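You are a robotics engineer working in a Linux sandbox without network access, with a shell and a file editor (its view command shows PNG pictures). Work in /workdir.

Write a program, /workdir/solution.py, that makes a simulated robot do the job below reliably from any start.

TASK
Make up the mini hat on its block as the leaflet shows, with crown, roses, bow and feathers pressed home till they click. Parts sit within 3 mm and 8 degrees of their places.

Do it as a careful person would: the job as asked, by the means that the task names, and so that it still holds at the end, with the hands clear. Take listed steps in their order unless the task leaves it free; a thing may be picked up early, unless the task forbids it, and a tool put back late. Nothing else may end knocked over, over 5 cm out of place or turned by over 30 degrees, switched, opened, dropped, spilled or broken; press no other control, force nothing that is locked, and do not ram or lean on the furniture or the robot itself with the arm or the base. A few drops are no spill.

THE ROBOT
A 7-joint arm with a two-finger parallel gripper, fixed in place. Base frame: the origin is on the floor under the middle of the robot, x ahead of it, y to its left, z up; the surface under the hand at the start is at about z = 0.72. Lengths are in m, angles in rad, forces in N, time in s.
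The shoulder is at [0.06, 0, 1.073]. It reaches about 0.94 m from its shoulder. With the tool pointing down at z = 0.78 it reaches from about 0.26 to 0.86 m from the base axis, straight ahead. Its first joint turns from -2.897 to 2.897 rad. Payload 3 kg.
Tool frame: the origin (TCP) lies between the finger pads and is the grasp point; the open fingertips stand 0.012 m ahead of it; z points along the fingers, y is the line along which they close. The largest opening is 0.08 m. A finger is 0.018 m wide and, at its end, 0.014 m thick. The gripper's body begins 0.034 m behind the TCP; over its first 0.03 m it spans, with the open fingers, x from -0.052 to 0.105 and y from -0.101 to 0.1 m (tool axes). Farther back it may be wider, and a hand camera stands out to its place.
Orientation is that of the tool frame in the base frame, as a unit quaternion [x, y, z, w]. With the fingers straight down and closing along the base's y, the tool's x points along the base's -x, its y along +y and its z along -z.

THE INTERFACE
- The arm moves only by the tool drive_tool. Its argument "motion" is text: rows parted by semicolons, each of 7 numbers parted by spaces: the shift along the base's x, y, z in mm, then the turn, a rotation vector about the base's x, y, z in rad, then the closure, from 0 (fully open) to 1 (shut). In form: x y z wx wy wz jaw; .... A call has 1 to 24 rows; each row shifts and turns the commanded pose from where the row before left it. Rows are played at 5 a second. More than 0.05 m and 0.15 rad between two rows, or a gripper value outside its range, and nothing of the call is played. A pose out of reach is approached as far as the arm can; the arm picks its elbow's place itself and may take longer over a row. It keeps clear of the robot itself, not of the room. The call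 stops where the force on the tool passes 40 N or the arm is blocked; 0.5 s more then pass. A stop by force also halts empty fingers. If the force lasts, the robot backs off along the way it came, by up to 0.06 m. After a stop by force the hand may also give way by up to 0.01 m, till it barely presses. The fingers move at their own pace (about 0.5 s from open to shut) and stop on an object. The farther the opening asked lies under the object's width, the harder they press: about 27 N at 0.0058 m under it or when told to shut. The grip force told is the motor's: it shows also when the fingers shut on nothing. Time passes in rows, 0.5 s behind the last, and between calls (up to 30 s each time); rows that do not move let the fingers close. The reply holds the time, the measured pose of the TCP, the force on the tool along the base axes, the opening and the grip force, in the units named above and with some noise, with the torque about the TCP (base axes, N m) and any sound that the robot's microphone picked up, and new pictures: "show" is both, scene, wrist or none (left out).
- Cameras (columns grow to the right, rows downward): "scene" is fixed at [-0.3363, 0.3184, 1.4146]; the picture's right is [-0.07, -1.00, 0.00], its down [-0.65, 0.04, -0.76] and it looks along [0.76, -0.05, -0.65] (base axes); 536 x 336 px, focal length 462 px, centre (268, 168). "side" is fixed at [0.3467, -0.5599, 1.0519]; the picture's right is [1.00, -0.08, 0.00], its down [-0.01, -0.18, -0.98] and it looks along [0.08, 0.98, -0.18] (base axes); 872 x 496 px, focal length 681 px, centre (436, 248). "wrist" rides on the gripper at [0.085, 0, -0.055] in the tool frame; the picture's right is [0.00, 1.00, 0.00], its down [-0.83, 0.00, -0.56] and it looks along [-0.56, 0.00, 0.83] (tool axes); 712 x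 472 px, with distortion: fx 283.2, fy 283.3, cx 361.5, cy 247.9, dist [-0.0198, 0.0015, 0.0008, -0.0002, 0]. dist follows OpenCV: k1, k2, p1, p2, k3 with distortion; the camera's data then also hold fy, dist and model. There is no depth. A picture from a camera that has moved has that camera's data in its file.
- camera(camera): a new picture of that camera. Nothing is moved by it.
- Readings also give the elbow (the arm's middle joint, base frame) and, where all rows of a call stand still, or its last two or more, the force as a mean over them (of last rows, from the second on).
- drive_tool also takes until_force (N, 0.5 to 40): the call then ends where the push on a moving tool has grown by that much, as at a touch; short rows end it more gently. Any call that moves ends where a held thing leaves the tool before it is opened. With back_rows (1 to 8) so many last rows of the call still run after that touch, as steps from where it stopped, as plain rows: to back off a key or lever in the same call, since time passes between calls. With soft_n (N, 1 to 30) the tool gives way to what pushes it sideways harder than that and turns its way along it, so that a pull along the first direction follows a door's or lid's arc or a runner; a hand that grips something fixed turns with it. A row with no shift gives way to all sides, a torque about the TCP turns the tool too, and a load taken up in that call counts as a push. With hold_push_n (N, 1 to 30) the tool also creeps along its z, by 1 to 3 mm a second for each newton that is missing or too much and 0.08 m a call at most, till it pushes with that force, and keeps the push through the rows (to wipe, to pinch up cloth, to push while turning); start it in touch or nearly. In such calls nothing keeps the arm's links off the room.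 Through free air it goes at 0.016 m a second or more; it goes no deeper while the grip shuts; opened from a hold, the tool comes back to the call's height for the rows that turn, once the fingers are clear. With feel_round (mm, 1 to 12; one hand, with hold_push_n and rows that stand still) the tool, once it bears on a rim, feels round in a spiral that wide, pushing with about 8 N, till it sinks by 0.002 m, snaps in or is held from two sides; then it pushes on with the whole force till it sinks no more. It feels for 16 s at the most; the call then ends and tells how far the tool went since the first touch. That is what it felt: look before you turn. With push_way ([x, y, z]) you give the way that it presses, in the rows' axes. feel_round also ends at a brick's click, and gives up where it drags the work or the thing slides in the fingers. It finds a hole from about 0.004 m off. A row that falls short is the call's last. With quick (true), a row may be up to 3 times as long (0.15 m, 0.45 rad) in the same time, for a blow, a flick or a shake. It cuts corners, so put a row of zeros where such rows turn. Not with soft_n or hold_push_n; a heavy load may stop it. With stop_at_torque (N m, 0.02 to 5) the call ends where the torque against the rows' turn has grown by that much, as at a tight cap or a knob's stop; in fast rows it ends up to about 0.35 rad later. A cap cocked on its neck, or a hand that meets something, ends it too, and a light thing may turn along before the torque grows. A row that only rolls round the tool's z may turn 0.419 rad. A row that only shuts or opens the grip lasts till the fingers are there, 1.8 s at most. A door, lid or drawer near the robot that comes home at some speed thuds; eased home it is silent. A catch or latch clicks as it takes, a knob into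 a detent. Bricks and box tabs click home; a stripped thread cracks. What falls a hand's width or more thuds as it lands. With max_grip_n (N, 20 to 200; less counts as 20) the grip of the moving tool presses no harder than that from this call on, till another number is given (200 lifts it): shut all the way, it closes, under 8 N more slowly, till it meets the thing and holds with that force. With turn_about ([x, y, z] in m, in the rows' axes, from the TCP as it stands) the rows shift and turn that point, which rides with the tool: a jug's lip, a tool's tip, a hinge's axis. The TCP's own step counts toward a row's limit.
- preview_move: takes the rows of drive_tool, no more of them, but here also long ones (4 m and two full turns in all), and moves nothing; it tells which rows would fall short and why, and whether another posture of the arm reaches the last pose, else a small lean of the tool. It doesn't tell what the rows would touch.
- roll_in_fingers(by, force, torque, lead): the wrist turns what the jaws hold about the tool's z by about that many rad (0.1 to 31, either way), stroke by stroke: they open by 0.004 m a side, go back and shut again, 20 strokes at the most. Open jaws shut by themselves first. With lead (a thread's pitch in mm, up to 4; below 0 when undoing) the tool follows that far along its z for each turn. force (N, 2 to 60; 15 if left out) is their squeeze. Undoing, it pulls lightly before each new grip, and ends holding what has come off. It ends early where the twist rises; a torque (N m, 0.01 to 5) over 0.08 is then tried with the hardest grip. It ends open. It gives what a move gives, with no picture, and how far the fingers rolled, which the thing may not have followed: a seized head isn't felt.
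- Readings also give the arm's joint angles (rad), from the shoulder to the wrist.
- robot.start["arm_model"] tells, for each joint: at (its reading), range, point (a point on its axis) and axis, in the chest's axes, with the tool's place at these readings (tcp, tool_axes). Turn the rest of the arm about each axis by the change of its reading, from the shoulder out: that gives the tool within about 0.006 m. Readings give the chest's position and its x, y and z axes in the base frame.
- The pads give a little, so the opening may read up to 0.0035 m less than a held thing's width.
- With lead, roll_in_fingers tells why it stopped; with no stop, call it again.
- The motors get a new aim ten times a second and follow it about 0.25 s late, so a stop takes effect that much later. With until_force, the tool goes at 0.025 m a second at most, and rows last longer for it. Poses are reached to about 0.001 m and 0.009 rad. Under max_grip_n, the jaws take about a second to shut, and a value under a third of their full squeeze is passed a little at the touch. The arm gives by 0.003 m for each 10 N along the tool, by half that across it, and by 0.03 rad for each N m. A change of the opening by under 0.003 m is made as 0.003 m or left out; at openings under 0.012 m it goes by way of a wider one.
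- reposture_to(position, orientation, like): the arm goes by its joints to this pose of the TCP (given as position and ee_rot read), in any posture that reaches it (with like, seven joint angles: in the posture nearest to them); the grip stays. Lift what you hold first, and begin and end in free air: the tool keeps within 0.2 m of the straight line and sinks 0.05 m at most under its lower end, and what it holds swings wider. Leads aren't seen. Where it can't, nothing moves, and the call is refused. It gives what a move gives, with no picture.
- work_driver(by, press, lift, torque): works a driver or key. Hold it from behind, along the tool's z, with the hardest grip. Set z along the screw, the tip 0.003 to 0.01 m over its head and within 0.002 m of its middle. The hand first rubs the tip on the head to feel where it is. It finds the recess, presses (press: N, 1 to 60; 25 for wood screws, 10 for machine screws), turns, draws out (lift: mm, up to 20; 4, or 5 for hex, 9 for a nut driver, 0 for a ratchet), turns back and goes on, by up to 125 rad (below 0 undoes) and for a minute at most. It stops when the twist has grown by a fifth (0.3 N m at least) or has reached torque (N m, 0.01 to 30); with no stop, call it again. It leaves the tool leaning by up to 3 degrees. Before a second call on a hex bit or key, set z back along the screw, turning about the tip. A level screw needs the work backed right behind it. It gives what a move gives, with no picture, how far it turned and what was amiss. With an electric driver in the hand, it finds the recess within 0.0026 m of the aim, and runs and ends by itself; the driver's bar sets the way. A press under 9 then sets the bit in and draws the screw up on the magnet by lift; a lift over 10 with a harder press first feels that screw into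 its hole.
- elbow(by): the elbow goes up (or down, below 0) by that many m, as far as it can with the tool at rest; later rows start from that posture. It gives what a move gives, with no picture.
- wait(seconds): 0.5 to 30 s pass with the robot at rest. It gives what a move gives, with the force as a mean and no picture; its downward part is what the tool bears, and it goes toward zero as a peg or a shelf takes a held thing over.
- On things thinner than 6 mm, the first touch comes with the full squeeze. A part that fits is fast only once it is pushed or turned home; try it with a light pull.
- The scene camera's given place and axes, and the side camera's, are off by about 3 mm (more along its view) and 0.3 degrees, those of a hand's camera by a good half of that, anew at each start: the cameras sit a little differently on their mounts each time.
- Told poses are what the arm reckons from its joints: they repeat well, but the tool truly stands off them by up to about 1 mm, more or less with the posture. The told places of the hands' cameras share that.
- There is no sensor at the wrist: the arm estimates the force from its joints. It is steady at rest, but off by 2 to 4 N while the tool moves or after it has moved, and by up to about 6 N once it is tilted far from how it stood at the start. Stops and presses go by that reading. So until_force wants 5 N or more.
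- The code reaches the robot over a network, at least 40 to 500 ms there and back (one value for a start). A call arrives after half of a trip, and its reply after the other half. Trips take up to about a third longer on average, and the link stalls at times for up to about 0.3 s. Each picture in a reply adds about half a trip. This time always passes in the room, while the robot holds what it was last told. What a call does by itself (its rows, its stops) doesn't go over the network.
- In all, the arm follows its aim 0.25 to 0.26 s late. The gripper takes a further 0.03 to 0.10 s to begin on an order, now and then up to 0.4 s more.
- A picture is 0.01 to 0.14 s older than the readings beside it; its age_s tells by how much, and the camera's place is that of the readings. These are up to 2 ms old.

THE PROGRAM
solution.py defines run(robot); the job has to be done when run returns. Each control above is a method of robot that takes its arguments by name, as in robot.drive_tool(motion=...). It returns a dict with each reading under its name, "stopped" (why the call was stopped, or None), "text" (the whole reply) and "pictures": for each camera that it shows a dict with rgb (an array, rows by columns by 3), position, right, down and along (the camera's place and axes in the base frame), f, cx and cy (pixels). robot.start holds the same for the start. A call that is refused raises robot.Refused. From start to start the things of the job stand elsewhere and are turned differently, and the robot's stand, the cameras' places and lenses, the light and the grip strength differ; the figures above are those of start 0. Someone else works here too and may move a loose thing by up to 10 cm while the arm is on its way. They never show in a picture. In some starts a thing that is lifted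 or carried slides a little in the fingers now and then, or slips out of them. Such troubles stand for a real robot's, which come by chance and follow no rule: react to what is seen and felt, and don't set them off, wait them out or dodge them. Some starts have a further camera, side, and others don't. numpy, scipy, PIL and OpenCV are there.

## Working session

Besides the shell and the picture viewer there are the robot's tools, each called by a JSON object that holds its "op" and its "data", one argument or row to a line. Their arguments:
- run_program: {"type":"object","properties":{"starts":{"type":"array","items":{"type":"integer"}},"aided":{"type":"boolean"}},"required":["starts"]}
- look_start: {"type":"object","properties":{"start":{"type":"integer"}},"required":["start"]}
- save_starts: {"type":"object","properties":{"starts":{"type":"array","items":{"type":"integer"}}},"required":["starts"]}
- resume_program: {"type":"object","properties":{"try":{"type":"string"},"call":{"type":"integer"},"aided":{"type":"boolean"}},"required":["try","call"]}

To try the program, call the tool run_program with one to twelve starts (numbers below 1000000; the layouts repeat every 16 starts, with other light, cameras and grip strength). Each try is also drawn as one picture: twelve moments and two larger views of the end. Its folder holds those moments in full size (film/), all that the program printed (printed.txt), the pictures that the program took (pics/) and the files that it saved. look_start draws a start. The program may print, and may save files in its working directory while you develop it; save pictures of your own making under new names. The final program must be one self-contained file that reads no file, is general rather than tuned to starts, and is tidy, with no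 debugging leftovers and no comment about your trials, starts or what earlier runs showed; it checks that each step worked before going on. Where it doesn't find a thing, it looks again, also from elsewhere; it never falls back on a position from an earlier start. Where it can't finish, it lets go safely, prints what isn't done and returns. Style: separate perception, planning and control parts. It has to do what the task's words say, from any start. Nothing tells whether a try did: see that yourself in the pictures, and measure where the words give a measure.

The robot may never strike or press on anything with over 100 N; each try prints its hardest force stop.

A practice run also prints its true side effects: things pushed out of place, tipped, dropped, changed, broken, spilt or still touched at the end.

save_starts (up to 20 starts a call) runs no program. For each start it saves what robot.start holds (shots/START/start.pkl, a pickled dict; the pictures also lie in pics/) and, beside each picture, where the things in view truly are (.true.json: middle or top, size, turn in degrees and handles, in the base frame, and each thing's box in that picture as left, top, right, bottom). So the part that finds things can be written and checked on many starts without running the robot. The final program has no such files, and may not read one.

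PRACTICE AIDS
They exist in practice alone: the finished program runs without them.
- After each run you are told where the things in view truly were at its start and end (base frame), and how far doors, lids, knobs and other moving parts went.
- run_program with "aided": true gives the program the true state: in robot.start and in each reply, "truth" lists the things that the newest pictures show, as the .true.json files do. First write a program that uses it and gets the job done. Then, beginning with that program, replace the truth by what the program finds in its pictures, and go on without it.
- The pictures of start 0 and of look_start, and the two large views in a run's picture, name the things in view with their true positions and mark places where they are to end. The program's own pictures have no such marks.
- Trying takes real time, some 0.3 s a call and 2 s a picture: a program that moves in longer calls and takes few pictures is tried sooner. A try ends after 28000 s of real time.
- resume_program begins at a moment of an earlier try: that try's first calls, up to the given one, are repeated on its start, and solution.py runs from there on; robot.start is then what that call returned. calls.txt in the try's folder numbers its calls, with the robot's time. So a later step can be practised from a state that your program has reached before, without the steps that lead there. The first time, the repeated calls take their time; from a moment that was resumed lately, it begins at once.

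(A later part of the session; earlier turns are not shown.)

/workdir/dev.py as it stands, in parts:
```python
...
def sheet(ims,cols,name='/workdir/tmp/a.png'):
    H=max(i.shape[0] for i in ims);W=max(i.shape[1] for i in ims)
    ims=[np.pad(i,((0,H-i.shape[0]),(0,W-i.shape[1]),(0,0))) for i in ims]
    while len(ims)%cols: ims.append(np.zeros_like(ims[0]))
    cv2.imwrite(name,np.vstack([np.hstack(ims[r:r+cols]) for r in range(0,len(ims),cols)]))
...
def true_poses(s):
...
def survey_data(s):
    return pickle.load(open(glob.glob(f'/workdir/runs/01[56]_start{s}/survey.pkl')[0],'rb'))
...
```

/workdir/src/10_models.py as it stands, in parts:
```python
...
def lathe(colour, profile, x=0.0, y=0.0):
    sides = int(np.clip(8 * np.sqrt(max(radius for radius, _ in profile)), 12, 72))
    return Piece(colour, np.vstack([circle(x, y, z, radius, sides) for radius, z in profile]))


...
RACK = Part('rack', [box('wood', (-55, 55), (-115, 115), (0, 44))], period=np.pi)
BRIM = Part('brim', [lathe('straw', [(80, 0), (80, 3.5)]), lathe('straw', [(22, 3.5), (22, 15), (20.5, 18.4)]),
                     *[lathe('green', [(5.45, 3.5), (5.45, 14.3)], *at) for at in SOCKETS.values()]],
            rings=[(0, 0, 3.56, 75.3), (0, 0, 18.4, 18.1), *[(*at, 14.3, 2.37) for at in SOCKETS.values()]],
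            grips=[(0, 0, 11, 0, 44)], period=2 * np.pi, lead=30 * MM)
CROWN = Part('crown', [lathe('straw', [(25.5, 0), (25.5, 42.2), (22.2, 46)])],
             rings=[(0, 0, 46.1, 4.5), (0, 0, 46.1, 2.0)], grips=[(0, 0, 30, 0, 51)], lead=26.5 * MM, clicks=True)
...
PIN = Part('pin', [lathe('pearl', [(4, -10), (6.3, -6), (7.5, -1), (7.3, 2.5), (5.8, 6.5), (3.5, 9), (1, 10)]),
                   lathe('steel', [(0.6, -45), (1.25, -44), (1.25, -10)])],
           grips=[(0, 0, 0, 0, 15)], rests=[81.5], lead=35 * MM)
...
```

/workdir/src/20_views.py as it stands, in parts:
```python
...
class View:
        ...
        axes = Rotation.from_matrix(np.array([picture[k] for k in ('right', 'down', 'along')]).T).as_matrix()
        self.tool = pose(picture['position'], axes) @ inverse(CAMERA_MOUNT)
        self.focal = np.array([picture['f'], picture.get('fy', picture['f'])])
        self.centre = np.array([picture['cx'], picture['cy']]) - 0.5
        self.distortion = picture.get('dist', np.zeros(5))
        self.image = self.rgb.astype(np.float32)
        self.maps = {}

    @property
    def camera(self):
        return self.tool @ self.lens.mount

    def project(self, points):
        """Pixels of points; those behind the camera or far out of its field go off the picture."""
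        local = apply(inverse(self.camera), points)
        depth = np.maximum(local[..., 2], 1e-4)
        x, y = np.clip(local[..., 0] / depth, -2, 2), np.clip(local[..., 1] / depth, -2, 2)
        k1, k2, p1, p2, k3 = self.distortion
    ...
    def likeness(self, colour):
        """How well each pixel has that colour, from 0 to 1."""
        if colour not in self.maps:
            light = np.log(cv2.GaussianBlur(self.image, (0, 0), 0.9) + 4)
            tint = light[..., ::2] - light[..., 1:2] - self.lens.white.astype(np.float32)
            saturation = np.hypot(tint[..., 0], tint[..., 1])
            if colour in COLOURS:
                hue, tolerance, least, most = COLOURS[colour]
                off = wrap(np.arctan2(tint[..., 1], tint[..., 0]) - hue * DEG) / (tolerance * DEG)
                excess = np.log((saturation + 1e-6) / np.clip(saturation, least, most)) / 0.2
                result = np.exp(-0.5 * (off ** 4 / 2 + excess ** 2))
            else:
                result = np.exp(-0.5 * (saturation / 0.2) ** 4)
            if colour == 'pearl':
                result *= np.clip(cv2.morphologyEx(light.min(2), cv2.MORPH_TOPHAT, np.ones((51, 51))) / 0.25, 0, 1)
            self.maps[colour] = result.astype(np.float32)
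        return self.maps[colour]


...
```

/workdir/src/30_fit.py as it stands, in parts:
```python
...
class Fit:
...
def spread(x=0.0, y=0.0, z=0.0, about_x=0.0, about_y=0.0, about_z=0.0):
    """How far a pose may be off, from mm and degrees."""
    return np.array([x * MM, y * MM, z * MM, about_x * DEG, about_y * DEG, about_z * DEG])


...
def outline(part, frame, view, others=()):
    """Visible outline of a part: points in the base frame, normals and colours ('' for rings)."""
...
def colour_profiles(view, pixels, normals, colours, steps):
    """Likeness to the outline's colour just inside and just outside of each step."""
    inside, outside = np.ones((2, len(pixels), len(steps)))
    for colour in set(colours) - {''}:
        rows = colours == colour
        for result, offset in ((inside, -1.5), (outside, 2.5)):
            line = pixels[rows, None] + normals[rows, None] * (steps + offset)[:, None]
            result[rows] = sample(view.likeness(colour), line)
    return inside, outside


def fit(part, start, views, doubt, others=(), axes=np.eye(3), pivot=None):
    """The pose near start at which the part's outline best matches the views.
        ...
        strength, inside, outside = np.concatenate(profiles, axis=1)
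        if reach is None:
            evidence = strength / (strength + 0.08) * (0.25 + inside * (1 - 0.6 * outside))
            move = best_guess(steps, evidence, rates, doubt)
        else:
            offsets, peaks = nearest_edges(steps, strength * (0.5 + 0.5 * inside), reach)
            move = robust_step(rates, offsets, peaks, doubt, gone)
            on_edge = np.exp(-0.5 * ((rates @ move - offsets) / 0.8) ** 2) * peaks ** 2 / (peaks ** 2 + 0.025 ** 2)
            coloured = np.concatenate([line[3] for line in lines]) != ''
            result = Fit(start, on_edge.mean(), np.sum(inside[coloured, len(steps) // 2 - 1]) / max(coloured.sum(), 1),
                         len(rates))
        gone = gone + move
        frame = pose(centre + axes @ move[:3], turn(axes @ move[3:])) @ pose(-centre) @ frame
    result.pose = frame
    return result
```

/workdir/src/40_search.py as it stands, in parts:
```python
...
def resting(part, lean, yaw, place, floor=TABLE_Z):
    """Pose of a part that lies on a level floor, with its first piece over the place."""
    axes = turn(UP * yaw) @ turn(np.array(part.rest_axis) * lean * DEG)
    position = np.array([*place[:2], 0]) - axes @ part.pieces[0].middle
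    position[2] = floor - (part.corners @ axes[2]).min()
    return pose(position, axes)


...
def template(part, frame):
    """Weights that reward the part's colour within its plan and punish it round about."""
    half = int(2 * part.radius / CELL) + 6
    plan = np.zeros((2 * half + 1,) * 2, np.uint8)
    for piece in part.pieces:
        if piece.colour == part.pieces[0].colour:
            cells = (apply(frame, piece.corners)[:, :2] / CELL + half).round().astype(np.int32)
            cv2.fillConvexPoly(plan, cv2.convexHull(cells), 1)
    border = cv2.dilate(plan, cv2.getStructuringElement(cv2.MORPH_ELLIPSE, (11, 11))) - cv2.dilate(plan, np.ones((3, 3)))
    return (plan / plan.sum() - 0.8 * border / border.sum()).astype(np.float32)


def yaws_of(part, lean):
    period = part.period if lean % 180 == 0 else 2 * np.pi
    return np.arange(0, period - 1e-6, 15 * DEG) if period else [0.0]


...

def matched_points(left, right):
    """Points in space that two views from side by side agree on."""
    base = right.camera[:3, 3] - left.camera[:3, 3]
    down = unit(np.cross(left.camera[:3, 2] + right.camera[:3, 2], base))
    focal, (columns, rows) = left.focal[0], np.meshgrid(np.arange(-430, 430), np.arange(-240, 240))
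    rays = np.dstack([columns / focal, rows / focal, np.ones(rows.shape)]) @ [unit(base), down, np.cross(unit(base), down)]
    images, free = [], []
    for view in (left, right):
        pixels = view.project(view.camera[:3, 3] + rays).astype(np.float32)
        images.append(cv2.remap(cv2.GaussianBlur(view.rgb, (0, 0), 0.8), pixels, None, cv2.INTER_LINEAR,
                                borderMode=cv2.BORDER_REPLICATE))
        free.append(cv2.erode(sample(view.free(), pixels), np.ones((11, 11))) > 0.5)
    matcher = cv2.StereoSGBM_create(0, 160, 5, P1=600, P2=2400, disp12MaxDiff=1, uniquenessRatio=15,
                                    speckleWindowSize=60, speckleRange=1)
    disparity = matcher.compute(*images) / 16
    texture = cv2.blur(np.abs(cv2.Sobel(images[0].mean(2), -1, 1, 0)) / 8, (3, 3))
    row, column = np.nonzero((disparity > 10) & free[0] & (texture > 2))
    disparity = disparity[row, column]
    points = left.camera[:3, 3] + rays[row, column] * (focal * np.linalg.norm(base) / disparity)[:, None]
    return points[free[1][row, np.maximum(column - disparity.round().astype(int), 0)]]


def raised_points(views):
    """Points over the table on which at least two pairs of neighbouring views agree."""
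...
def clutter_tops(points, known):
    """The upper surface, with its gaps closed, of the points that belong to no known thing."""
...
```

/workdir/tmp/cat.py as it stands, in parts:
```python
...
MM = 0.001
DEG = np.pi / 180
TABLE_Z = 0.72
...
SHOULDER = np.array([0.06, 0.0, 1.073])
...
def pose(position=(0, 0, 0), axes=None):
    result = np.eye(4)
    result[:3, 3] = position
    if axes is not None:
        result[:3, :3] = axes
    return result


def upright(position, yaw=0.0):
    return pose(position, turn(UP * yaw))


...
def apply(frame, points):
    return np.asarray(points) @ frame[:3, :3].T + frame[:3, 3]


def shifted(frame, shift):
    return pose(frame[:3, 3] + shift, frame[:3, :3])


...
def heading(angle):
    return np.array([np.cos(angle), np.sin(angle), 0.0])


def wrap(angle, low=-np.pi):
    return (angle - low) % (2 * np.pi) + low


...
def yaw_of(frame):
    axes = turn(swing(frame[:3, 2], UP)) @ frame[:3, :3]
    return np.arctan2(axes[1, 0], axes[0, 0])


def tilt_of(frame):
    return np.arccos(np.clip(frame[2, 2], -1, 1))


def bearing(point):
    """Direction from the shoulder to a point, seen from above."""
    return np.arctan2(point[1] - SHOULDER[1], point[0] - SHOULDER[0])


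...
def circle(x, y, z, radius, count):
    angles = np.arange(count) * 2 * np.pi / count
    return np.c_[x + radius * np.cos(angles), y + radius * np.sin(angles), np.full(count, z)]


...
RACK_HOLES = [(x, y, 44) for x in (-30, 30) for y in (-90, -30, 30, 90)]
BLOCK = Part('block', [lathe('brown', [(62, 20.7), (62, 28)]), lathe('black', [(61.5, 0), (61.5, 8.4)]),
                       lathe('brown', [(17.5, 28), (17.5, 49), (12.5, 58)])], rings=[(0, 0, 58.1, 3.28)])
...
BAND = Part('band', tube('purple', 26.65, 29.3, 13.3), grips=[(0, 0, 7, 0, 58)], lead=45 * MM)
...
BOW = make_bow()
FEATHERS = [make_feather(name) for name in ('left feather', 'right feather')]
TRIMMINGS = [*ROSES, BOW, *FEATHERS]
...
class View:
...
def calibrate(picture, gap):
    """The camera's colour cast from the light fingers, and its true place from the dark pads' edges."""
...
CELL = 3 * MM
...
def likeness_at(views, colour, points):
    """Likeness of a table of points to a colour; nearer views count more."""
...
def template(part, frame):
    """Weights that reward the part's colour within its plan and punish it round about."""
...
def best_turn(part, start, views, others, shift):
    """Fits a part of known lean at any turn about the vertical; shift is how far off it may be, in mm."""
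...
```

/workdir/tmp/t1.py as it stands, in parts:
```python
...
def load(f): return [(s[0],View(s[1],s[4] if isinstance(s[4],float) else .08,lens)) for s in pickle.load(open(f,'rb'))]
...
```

```bash
cd /workdir && python - <<'E'
s=open('src/10_models.py').read()
s=s.replace("[lathe('straw', [(80, 0), (80, 3.5)]), lathe('straw', [(22, 3.5), (22, 15), (20.5, 18.4)]),","[lathe('straw', [(75.3, 3.4), (75.3, 3.6)]), lathe('any', [(80, 0), (80, 3.4)]),\n                     lathe('straw', [(22, 3.5), (22, 15), (20.5, 18.4)]),")
s=s.replace("rings=[(0, 0, 3.56, 75.3), (0, 0, 18.4, 18.1)","rings=[(0, 0, 18.4, 18.1)")
open('src/10_models.py','w').write(s)
s=open('src/30_fit.py').read()
s=s.replace("for colour in set(colours) - {''}:","for colour in set(colours) - {'', 'any'}:")
s=s.replace("coloured = np.concatenate([line[3] for line in lines]) != ''","coloured = ~np.isin(np.concatenate([line[3] for line in lines]), ('', 'any'))")
open('src/30_fit.py','w').write(s)
E
cat > tmp/s3.py <<'E'
import sys; sys.path.insert(0,'.')
from dev import *
ims=[]
for s,part in ((0,PIN),(1,PIN),(8,RACK),(2,RACK),(6,BRIM),(14,CROWN)):
    S,p0=survey_data(s); lens=calibrate(p0,.08); TP=true_poses(s); V=[View(p,.08,lens) for p in S]
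    T=TP[part.name]; c=T[:3,3]; ticks=np.arange(-.25,.25,CELL)
    pts=np.stack(np.meshgrid(c[0]+ticks,c[1]+ticks,apply(T,part.pieces[0].middle)[2]),-1)[:,:,0]
    L=likeness_at(V,part.pieces[0].colour,pts)
    R=cv2.filter2D(L,-1,template(part,pose(-T[:3,:3]@part.pieces[0].middle,T[:3,:3])))
    print(s,R[80:87,80:87].max(),R.max())
    for m in (L,R): ims.append(cv2.resize(cv2.cvtColor(np.clip(m*255,0,255).astype(np.uint8),cv2.COLOR_GRAY2BGR),None,fx=2.2,fy=2.2))
    f=best_turn(part,T,V,[],3); print(f.score,f.support,f.colour,f.seen)
sheet(ims,4)
E
python tmp/s3.py
```

```text
0 0.6408504 0.9201798
0.6520737553409097 0.6587224151987879 0.979915344119072 100
1 0.45372933 0.9123182
0.8073994115721392 0.8127707625196684 0.9868262924931266 110
8 0.59712744 0.59712744
0.7334870726527676 0.8029505848373556 0.834463395134028 270
2 0.71268237 0.71268237
0.799248367679103 0.860804359457018 0.862093956157979 270
6 0.8378711 0.8378711
0.7268630734047682 0.7617329239592222 0.9105415274795977 901
14 0.6660003 0.67225564
0.6136068890849068 0.6238031455985975 0.9675765468886024 200
```

View /workdir/tmp/a.png

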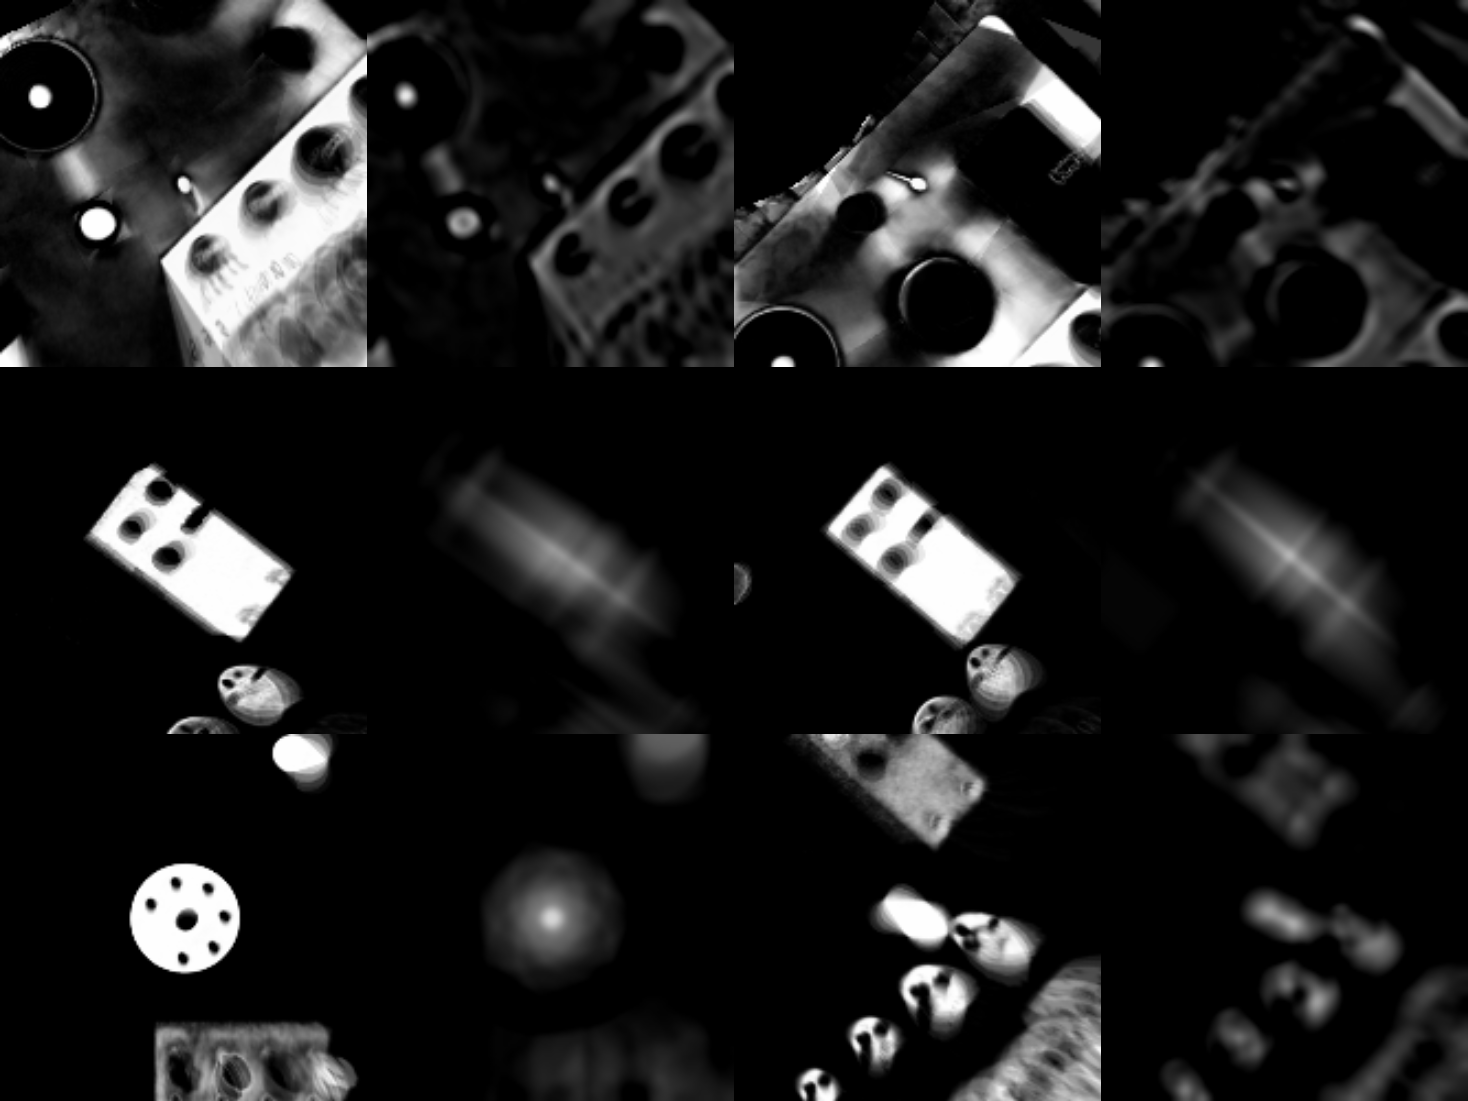

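```bash
cd /workdir && python - <<'E'
s=open('src/20_views.py').read()
s=s.replace("""                result *= np.clip(cv2.morphologyEx(light.min(2), cv2.MORPH_TOPHAT, np.ones((51, 51))) / 0.25, 0, 1)
""","""                grey, weight = (cv2.blur(layer, (45, 45)) for layer in (light[..., 1] * result, result))
                result *= np.clip((light[..., 1] - grey / (weight + 1e-6)) / 0.2, 0, 1)
""")
open('src/20_views.py','w').write(s)
s=open('src/40_search.py').read()
a=s.index('def yaws_of'); b=s.index('def matched_points')
s=s[:a]+'''def yaws_of(part, lean, step=15 * DEG):
    """The turns about the vertical that tell apart the poses of a part with that lean."""
    period = part.period if lean % 180 == 0 else 2 * np.pi
    return np.arange(0, max(period - 1e-6, 1e-6), step)


def likely_poses(part, lean, views, centre, radius, floor, vacant):
    """The poses at which the views show most of the part's colour in the part's shape."""
    frames = [resting(part, lean, yaw, (0, 0), floor) for yaw in yaws_of(part, lean, (6 if part is RACK else 45) * DEG)]
    ticks = np.arange(-radius - part.radius, radius + part.radius, CELL)
    height = apply(frames[0], part.pieces[0].middle)[2]
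    points = np.stack(np.meshgrid(centre[0] + ticks, centre[1] + ticks, height), -1)[:, :, 0]
    likeness = likeness_at(views, part.pieces[0].colour, points)
    responses = np.array([cv2.filter2D(likeness, -1, template(part, frame), borderType=cv2.BORDER_CONSTANT)
                          for frame in frames])
    best = responses.max(0)
    peaks = np.argwhere((best == cv2.dilate(best, np.ones((11, 11)))) & (best > 0.1))
    peaks = sorted((at for at in map(tuple, peaks) if vacant(points[at])), key=lambda at: -best[at])
    return [shifted(frames[responses[:, at[0], at[1]].argmax()], points[at] * (1, 1, 0))
            for at in peaks[:5] if best[at] > 0.5 * best[peaks[0]]]


def best_views(part, frame, views, others, count=3):
    """The views that show most of the part's outline."""
    def worth(view):
        return len(outline(part, frame, view, others)[0]) / np.linalg.norm(view.camera[:3, 3] - frame[:3, 3])
    return sorted(views, key=worth, reverse=True)[:count]


def best_of(part, starts, views, others, shift):
    """The best fit from rough poses that may be off by shift mm, at any turn about the vertical."""
    def level_fit(start, seen_in, shift, about):
        about *= len(yaws_of(part, round(tilt_of(start) / DEG))) > 1
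        return fit(part, start, seen_in, spread(shift, shift, about_z=about), others, pivot=pivot)

    pivot, rough, results = part.pieces[0].middle, [], [Fit(np.eye(4))]
    for start in starts:
        seen_in = best_views(part, start, views, others)
        rough.append((level_fit(start, seen_in, shift, 4), seen_in))
    for found, seen_in in rough:
        if found.score > 0.6 * max(other.score for other, _ in rough):
            centre, close = apply(found.pose, pivot), min(shift, 1.5)
            turned = [level_fit(upright(centre, yaw) @ pose(-centre) @ found.pose, seen_in, close, 7)
                      for yaw in yaws_of(part, round(tilt_of(found.pose) / DEG))]
            results.append(level_fit(max(turned, key=Fit.merit).pose, seen_in, close, 3))
    return max(results, key=Fit.merit)


'''+s[b:]
open('src/40_search.py','w').write(s)
s=open('src/30_fit.py').read()
s=s.replace("""    @property
    def score(self):""","""    def merit(self):""")
open('src/30_fit.py','w').write(s)
s=open('src/40_search.py').read()
s=s.replace("found.score > 0.6 * max(other.score for","found.merit() > 0.6 * max(other.merit() for")
open('src/40_search.py','w').write(s)
E
cat > tmp/s2.py <<'E'
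import sys; sys.path.insert(0,'.')
from dev import *
P={p.name:p for p in [BLOCK,RACK,BRIM,CROWN,BAND,PIN,*TRIMMINGS]}
for s in map(int,sys.argv[1].split(',')):
    S,p0=survey_data(s); lens=calibrate(p0,.08); TP=true_poses(s); V=[View(p,.08,lens) for p in S]
    st=pickle.load(open(f'shots/{s}/start.pkl','rb')); sc=st['pictures']['scene']
    aim=sc['position']+sc['along']*(TABLE_Z-sc['position'][2])/sc['along'][2]; c=SHOULDER+heading(bearing(aim))*.6
    found={}; line='%2d'%s; t0=time.time(); R=raised_points(V); line+=' %.0fs'%(time.time()-t0)
    for part in (RACK,BLOCK,BRIM,CROWN,BAND,*TRIMMINGS,PIN):
        t=time.time(); oth=list(found.items())
        known=np.vstack([np.zeros((1,3))]+[apply(T,p.skin) for p,T in oth]); kt=cKDTree(known[:,:2])
        if part is PIN:
            cl=clutter_tops(R,known); ct=cKDTree(cl[:,:2]); vac=lambda p:kt.query(p[:2])[0]>.006 and ct.query(p[:2])[0]>.006
        else: vac=lambda p:kt.query(p[:2])[0]>.006
        if part in TRIMMINGS:
            H=[upright(h,yaw_of(found[RACK])) for h in apply(found[RACK],np.array(RACK_HOLES)*MM) if all(np.linalg.norm(h-T[:3,3])>.01 for T in found.values())]
            L=[likeness_at(V,part.pieces[0].colour,apply(h,part.pieces[0].corners*.6+.4*part.pieces[0].middle)[None]).mean() for h in H]
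            C=[H[i] for i in np.argsort(L)[::-1][:2]]; f=best_of(part,C,V,oth,1.5)
        else:
            C=likely_poses(part,part.rests[0],V,c,.5,TABLE_Z,vac); f=best_of(part,C,V,oth,6)
        found[part]=f.pose; T=TP[part.name]
        if part in FEATHERS: T=min((TP[k.name] for k in FEATHERS),key=lambda T:np.linalg.norm(T[:3,3]-f.pose[:3,3]))
        dy=wrap(yaw_of(f.pose)-yaw_of(T))/DEG if part.period else (np.arccos(np.clip(f.pose[:3,2]@T[:3,2],-1,1))/DEG)
        if part in(RACK,BOW): dy=(dy+90)%180-90
        line+='|%s %.0f %.0f° %.2f'%(part.name[:3],np.linalg.norm((f.pose-T)[:2,3])*1000,dy,f.merit())
    print(line,'%.0fs'%(time.time()-t0),flush=True)
    pickle.dump((cl,{p.name:T for p,T in found.items()}),open(f'tmp/w{s}.pkl','wb'))
E
cat > par.sh <<'E'
#!/bin/bash
# runs a script over all 16 layouts on two cores
export OMP_NUM_THREADS=1 OPENBLAS_NUM_THREADS=1
python $1 0,1,2,3,4,5,6,7 > tmp/o1.txt 2>&1 & sleep 1; python $1 8,9,10,11,12,13,14,15 > tmp/o2.txt 2>&1; wait; cat tmp/o1.txt tmp/o2.txt
E
chmod +x par.sh; ./par.sh tmp/s2.py
```

```text
 0 5s|rac 1 0° 0.80|blo 1 0° 0.69|bri 1 0° 0.71|cro 0 0° 0.81|ban 1 0° 0.71|red 2 0° 0.75|pin 1 0° 0.60|yel 1 0° 0.61|bow 1 1° 0.63|lef 1 6° 0.52|rig 1 4° 0.51|pin 421 73° 0.41 27s
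 1 6s|rac 1 -0° 0.78|blo 0 0° 0.75|bri 0 0° 0.78|cro 0 0° 0.87|ban 1 0° 0.70|red 1 0° 0.82|pin 1 0° 0.72|yel 1 0° 0.70|bow 1 -1° 0.74|lef 2 6° 0.67|rig 2 4° 0.64|pin 763 32° 0.58 29s
 2 6s|rac 5 0° 0.67|blo 1 0° 0.73|bri 1 0° 0.64|cro 0 0° 0.78|ban 1 0° 0.58|red 0 0° 0.69|pin 0 0° 0.67|yel 1 0° 0.61|bow 0 -0° 0.81|lef 2 1° 0.48|rig 2 -1° 0.46|pin 763 161° 0.42 33s
 3 4s|rac 2 0° 0.86|blo 2 0° 0.77|bri 2 0° 0.73|cro 2 0° 0.84|ban 1 0° 0.78|red 2 0° 0.82|pin 2 0° 0.71|yel 2 0° 0.64|bow 2 0° 0.87|lef 3 13° 0.49|rig 3 4° 0.49|pin 480 61° 0.39 28s
 4 6s|rac 0 -0° 0.81|blo 1 0° 0.72|bri 1 -0° 0.70|cro 0 0° 0.80|ban 1 0° 0.57|red 1 0° 0.69|pin 1 0° 0.67|yel 0 0° 0.70|bow 1 -1° 0.82|lef 1 2° 0.57|rig 1 5° 0.54|pin 899 163° 0.51 32s
 5 5s|rac 2 -0° 0.73|blo 2 0° 0.74|bri 2 -0° 0.73|cro 2 0° 0.74|ban 2 0° 0.68|red 3 0° 0.57|pin 1 0° 0.52|yel 2 0° 0.61|bow 3 -0° 0.64|lef 2 4° 0.58|rig 1 4° 0.57|pin 312 28° 0.41 32s
 6 5s|rac 1 -0° 0.74|blo 1 0° 0.75|bri 1 -0° 0.73|cro 1 0° 0.84|ban 1 0° 0.73|red 1 0° 0.74|pin 1 0° 0.73|yel 1 0° 0.63|bow 1 -0° 0.75|lef 2 4° 0.62|rig 2 3° 0.61|pin 233 3° 0.25 34s
 7 6s|rac 1 0° 0.75|blo 1 0° 0.75|bri 2 0° 0.62|cro 1 0° 0.81|ban 2 0° 0.61|red 1 0° 0.70|pin 1 0° 0.70|yel 1 0° 0.65|bow 1 1° 0.81|lef 2 -146° 0.54|rig 1 7° 0.48|pin 446 110° 0.40 34s
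 8 7s|rac 2 0° 0.73|blo 1 0° 0.77|bri 1 -0° 0.75|cro 1 0° 0.85|ban 2 0° 0.64|red 1 0° 0.75|pin 1 0° 0.55|yel 2 0° 0.56|bow 1 0° 0.71|lef 3 4° 0.60|rig 3 3° 0.59|pin 2 2° 0.88 31s
 9 5s|rac 2 0° 0.68|blo 1 0° 0.72|bri 2 -0° 0.64|cro 1 0° 0.71|ban 1 0° 0.64|red 2 0° 0.51|pin 1 0° 0.57|yel 1 0° 0.60|bow 1 -1° 0.74|lef 3 5° 0.59|rig 3 4° 0.45|pin 830 96° 0.54 30s
10 5s|rac 1 -0° 0.81|blo 1 0° 0.70|bri 1 0° 0.70|cro 1 0° 0.66|ban 1 0° 0.61|red 1 0° 0.57|pin 1 0° 0.61|yel 0 0° 0.66|bow 1 -1° 0.57|lef 2 5° 0.48|rig 1 2° 0.43|pin 400 96° 0.31 30s
11 4s|rac 1 -1° 0.71|blo 2 0° 0.71|bri 2 -0° 0.69|cro 3 0° 0.66|ban 2 0° 0.50|red 2 0° 0.72|pin 1 0° 0.50|yel 2 0° 0.56|bow 1 -1° 0.62|lef 1 3° 0.60|rig 1 3° 0.55|pin 246 7° 0.47 25s
12 6s|rac 1 0° 0.74|blo 1 0° 0.66|bri 1 -0° 0.66|cro 1 0° 0.82|ban 0 0° 0.62|red 1 0° 0.84|pin 0 0° 0.67|yel 1 0° 0.69|bow 0 0° 0.77|lef 2 -3° 0.57|rig 2 -2° 0.48|pin 267 22° 0.48 33s
13 6s|rac 1 0° 0.76|blo 2 0° 0.69|bri 2 0° 0.70|cro 2 0° 0.80|ban 3 0° 0.61|red 1 0° 0.69|pin 1 0° 0.65|yel 1 0° 0.58|bow 1 -0° 0.82|lef 1 5° 0.68|rig 1 4° 0.62|pin 793 99° 0.44 32s
14 6s|rac 41 0° 0.40|blo 2 0° 0.71|bri 2 -0° 0.73|cro 2 0° 0.61|ban 3 0° 0.53|red 72 0° 0.07|pin 62 0° 0.00|yel 171 0° 0.06|bow 705 48° 0.00|lef 18 63° 0.25|rig 79 -28° 0.16|pin 4 3° 0.56 26s
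15 6s|rac 1 0° 0.88|blo 0 0° 0.76|bri 1 -0° 0.79|cro 0 0° 0.87|ban 1 0° 0.66|red 1 0° 0.79|pin 1 0° 0.70|yel 1 0° 0.69|bow 0 -1° 0.83|lef 1 2° 0.55|rig 1 3° 0.55|pin 519 3° 0.48 32s
```

```bash
cd /workdir && cat > tmp/s3.py <<'E'
import sys; sys.path.insert(0,'.')
from dev import *
ims=[]
for s,part in ((0,PIN),(1,PIN),(6,PIN),(14,RACK)):
    S,p0=survey_data(s); lens=calibrate(p0,.08); TP=true_poses(s); V=[View(p,.08,lens) for p in S]
    cl,W=pickle.load(open(f'tmp/w{s}.pkl','rb'))
    T=TP[part.name]; c=T[:3,3]; ticks=np.arange(-.6,.6,CELL)
    pts=np.stack(np.meshgrid(c[0]+ticks,c[1]+ticks,apply(T,part.pieces[0].middle)[2]),-1)[:,:,0]
    L=likeness_at(V,part.pieces[0].colour,pts)
    R=cv2.filter2D(L,-1,template(part,pose(-T[:3,:3]@part.pieces[0].middle,T[:3,:3])))
    print(s,R[197:204,197:204].max(),R.max())
    for m in (L,R): ims.append(cv2.cvtColor(np.clip(m*255,0,255).astype(np.uint8),cv2.COLOR_GRAY2BGR))
    ij=((cl[:,:2]-c[:2])/CELL+200).astype(int); k=((ij>=0)&(ij<400)).all(1)
    ims[-1][ij[k,1],ij[k,0]]=cv2.applyColorMap(np.clip((cl[k,2]-.72)/.27*255,0,255).astype(np.uint8)[:,None],cv2.COLORMAP_JET)[:,0]
sheet(ims,4)
E
python tmp/s3.py
```

```text
0 0.66423416 0.66423416
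1 0.6654351 0.6654351
6 0.6852863 0.6852863
14 0.52697515 0.53650755
```

View /workdir/tmp/a.png

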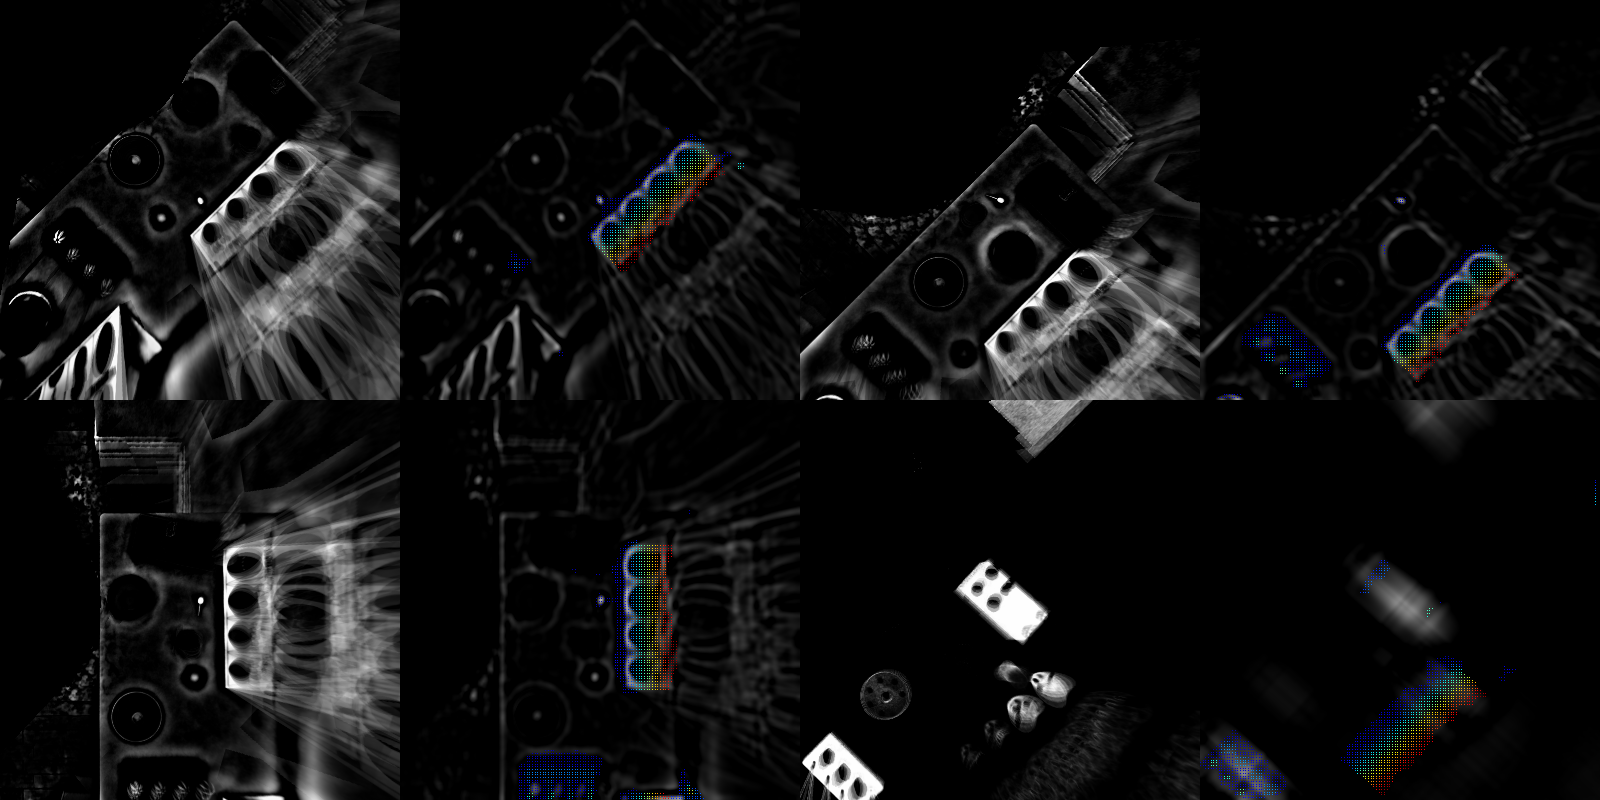

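```bash
cd /workdir && python - <<'E'
s=open('src/40_search.py').read()
s=s.replace("""    return (plan / plan.sum() - 0.8 * border / border.sum()).astype(np.float32)
""","""    smear = max(np.ptp(apply(frame, part.pieces[0].corners)[:, 2]) - 0.018, MM) / 2.5
    return cv2.GaussianBlur((plan / plan.sum() - 0.8 * border / border.sum()).astype(np.float32), (0, 0), smear / CELL)
""").replace("half = int(2 * part.radius / CELL) + 6","half = int(part.radius / CELL) + 18")
open('src/40_search.py','w').write(s)
s=open('tmp/s2.py').read()
s=s.replace("ct=cKDTree(cl[:,:2])","ct=cKDTree(cl[cl[:,2]>.745,:2])").replace("oth,6)","oth,8)")
open('tmp/s2.py','w').write(s)
E
./par.sh tmp/s2.py
cat > tmp/s4.py <<'E'
import sys; sys.path.insert(0,'.')
from dev import *
P={p.name:p for p in [BLOCK,RACK,BRIM,CROWN,BAND,PIN,*TRIMMINGS]}
ims=[]
for s in range(16):
    cl,W=pickle.load(open(f'tmp/w{s}.pkl','rb')); c=W['block'][:2,3]*.5+W['brim'][:2,3]*.25+W['rack'][:2,3]*.25
    im=np.zeros((330,440,3),np.uint8); b=bearing(c); R=np.array([heading(b-np.pi/2)[:2],-heading(b)[:2]])
    px=lambda p:((p[...,:2]-SHOULDER[:2])@R.T*300+(220,320)).astype(int)
    for p,q in zip(cl,px(cl)): cv2.circle(im,tuple(map(int,q)),1,tuple(map(int,cv2.applyColorMap(np.uint8([[np.clip((p[2]-.72)/.27*255,0,255)]]),cv2.COLORMAP_JET)[0,0])),-1)
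    for n,T in W.items():
        for pc in P[n].pieces: cv2.polylines(im,[cv2.convexHull(px(apply(T,pc.corners)).astype(np.int32))],True,(255,255,255))
    cv2.circle(im,(220,320),237,(90,90,90)); cv2.putText(im,str(s),(3,15),0,.6,(0,0,255),2); im[0]=im[:,0]=128; ims.append(im)
sheet(ims,4)
E
python tmp/s4.py
```

```text
 0 4s|rac 1 1° 0.81|blo 1 0° 0.69|bri 1 0° 0.71|cro 1 0° 0.77|ban 1 0° 0.71|red 2 0° 0.75|pin 2 0° 0.65|yel 1 0° 0.61|bow 1 1° 0.64|lef 1 6° 0.52|rig 1 4° 0.51|pin 0 6° 0.61 22s
 1 3s|rac 1 -0° 0.78|blo 0 0° 0.75|bri 0 0° 0.78|cro 0 0° 0.87|ban 1 0° 0.70|red 1 0° 0.82|pin 1 0° 0.72|yel 1 0° 0.70|bow 1 -1° 0.73|lef 2 6° 0.67|rig 2 4° 0.64|pin 1 2° 0.85 18s
 2 3s|rac 5 0° 0.67|blo 1 0° 0.73|bri 1 0° 0.65|cro 0 0° 0.78|ban 1 0° 0.58|red 0 0° 0.69|pin 0 0° 0.67|yel 1 0° 0.61|bow 0 -0° 0.81|lef 2 1° 0.48|rig 2 -1° 0.46|pin 1 1° 0.72 27s
 3 6s|rac 2 0° 0.83|blo 2 0° 0.77|bri 2 0° 0.73|cro 2 0° 0.84|ban 1 0° 0.78|red 2 0° 0.82|pin 2 0° 0.71|yel 2 0° 0.64|bow 2 0° 0.87|lef 3 7° 0.50|rig 3 13° 0.49|pin 2 2° 0.85 33s
 4 5s|rac 0 -0° 0.81|blo 1 0° 0.72|bri 1 -0° 0.70|cro 0 0° 0.80|ban 1 0° 0.57|red 1 0° 0.69|pin 1 0° 0.67|yel 0 0° 0.70|bow 1 -1° 0.82|lef 1 2° 0.57|rig 1 5° 0.54|pin 2 3° 0.68 31s
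 5 6s|rac 2 -0° 0.73|blo 2 0° 0.74|bri 2 -0° 0.73|cro 2 0° 0.74|ban 2 0° 0.68|red 3 0° 0.57|pin 1 0° 0.52|yel 2 0° 0.61|bow 3 -0° 0.64|lef 2 4° 0.58|rig 1 4° 0.57|pin 1 2° 0.81 36s
 6 6s|rac 1 -0° 0.74|blo 1 0° 0.75|bri 1 -0° 0.73|cro 1 0° 0.84|ban 1 0° 0.73|red 1 0° 0.74|pin 1 0° 0.73|yel 1 0° 0.63|bow 1 -0° 0.75|lef 2 4° 0.62|rig 2 4° 0.61|pin 0 3° 0.79 26s
 7 4s|rac 1 0° 0.75|blo 1 0° 0.75|bri 2 0° 0.62|cro 1 0° 0.81|ban 2 0° 0.61|red 1 0° 0.70|pin 1 0° 0.70|yel 1 0° 0.65|bow 1 1° 0.81|lef 2 -146° 0.54|rig 1 7° 0.49|pin 1 1° 0.70 32s
 8 5s|rac 33 0° 0.40|blo 1 0° 0.77|bri 1 -0° 0.75|cro 1 0° 0.85|ban 2 0° 0.64|red 154 0° 0.00|pin 69 0° 0.00|yel 153 0° 0.00|bow 164 29° 0.00|lef 148 -1° 0.08|rig 143 49° 0.17|pin 2 2° 0.88 22s
 9 3s|rac 2 0° 0.68|blo 1 0° 0.72|bri 2 -0° 0.64|cro 1 0° 0.71|ban 1 0° 0.64|red 2 0° 0.52|pin 1 0° 0.57|yel 1 0° 0.60|bow 1 -1° 0.72|lef 3 5° 0.59|rig 3 4° 0.46|pin 1 2° 0.79 18s
10 3s|rac 1 -0° 0.81|blo 1 0° 0.70|bri 1 0° 0.70|cro 1 0° 0.66|ban 1 0° 0.61|red 1 0° 0.57|pin 1 0° 0.61|yel 0 0° 0.66|bow 1 -1° 0.58|lef 2 5° 0.48|rig 1 2° 0.43|pin 1 3° 0.70 20s
11 5s|rac 1 -1° 0.71|blo 2 0° 0.71|bri 2 -0° 0.69|cro 3 0° 0.66|ban 2 0° 0.50|red 2 0° 0.72|pin 1 0° 0.52|yel 2 0° 0.56|bow 1 -1° 0.62|lef 1 3° 0.60|rig 1 3° 0.55|pin 1 3° 0.59 29s
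12 5s|rac 1 0° 0.74|blo 1 0° 0.66|bri 1 -0° 0.65|cro 1 0° 0.82|ban 0 0° 0.62|red 1 0° 0.84|pin 0 0° 0.67|yel 1 0° 0.69|bow 0 0° 0.77|lef 2 -3° 0.57|rig 2 -2° 0.48|pin 1 4° 0.70 31s
13 6s|rac 1 0° 0.76|blo 2 0° 0.69|bri 2 0° 0.70|cro 2 0° 0.80|ban 3 0° 0.61|red 1 0° 0.69|pin 1 0° 0.68|yel 1 0° 0.53|bow 1 -0° 0.82|lef 1 5° 0.68|rig 1 4° 0.62|pin 298 159° 0.43 33s
14 6s|rac 32 0° 0.40|blo 2 0° 0.71|bri 2 -0° 0.73|cro 4 0° 0.60|ban 3 0° 0.53|red 72 0° 0.05|pin 32 0° 0.00|yel 152 0° 0.01|bow 705 48° 0.00|lef 28 104° 0.21|rig 90 -1° 0.19|pin 3 1° 0.71 32s
15 6s|rac 1 0° 0.88|blo 0 0° 0.76|bri 1 -0° 0.79|cro 0 0° 0.87|ban 1 0° 0.66|red 1 0° 0.79|pin 1 0° 0.70|yel 1 0° 0.69|bow 0 -1° 0.83|lef 1 2° 0.55|rig 1 3° 0.55|pin 1 1° 0.72 33s
```

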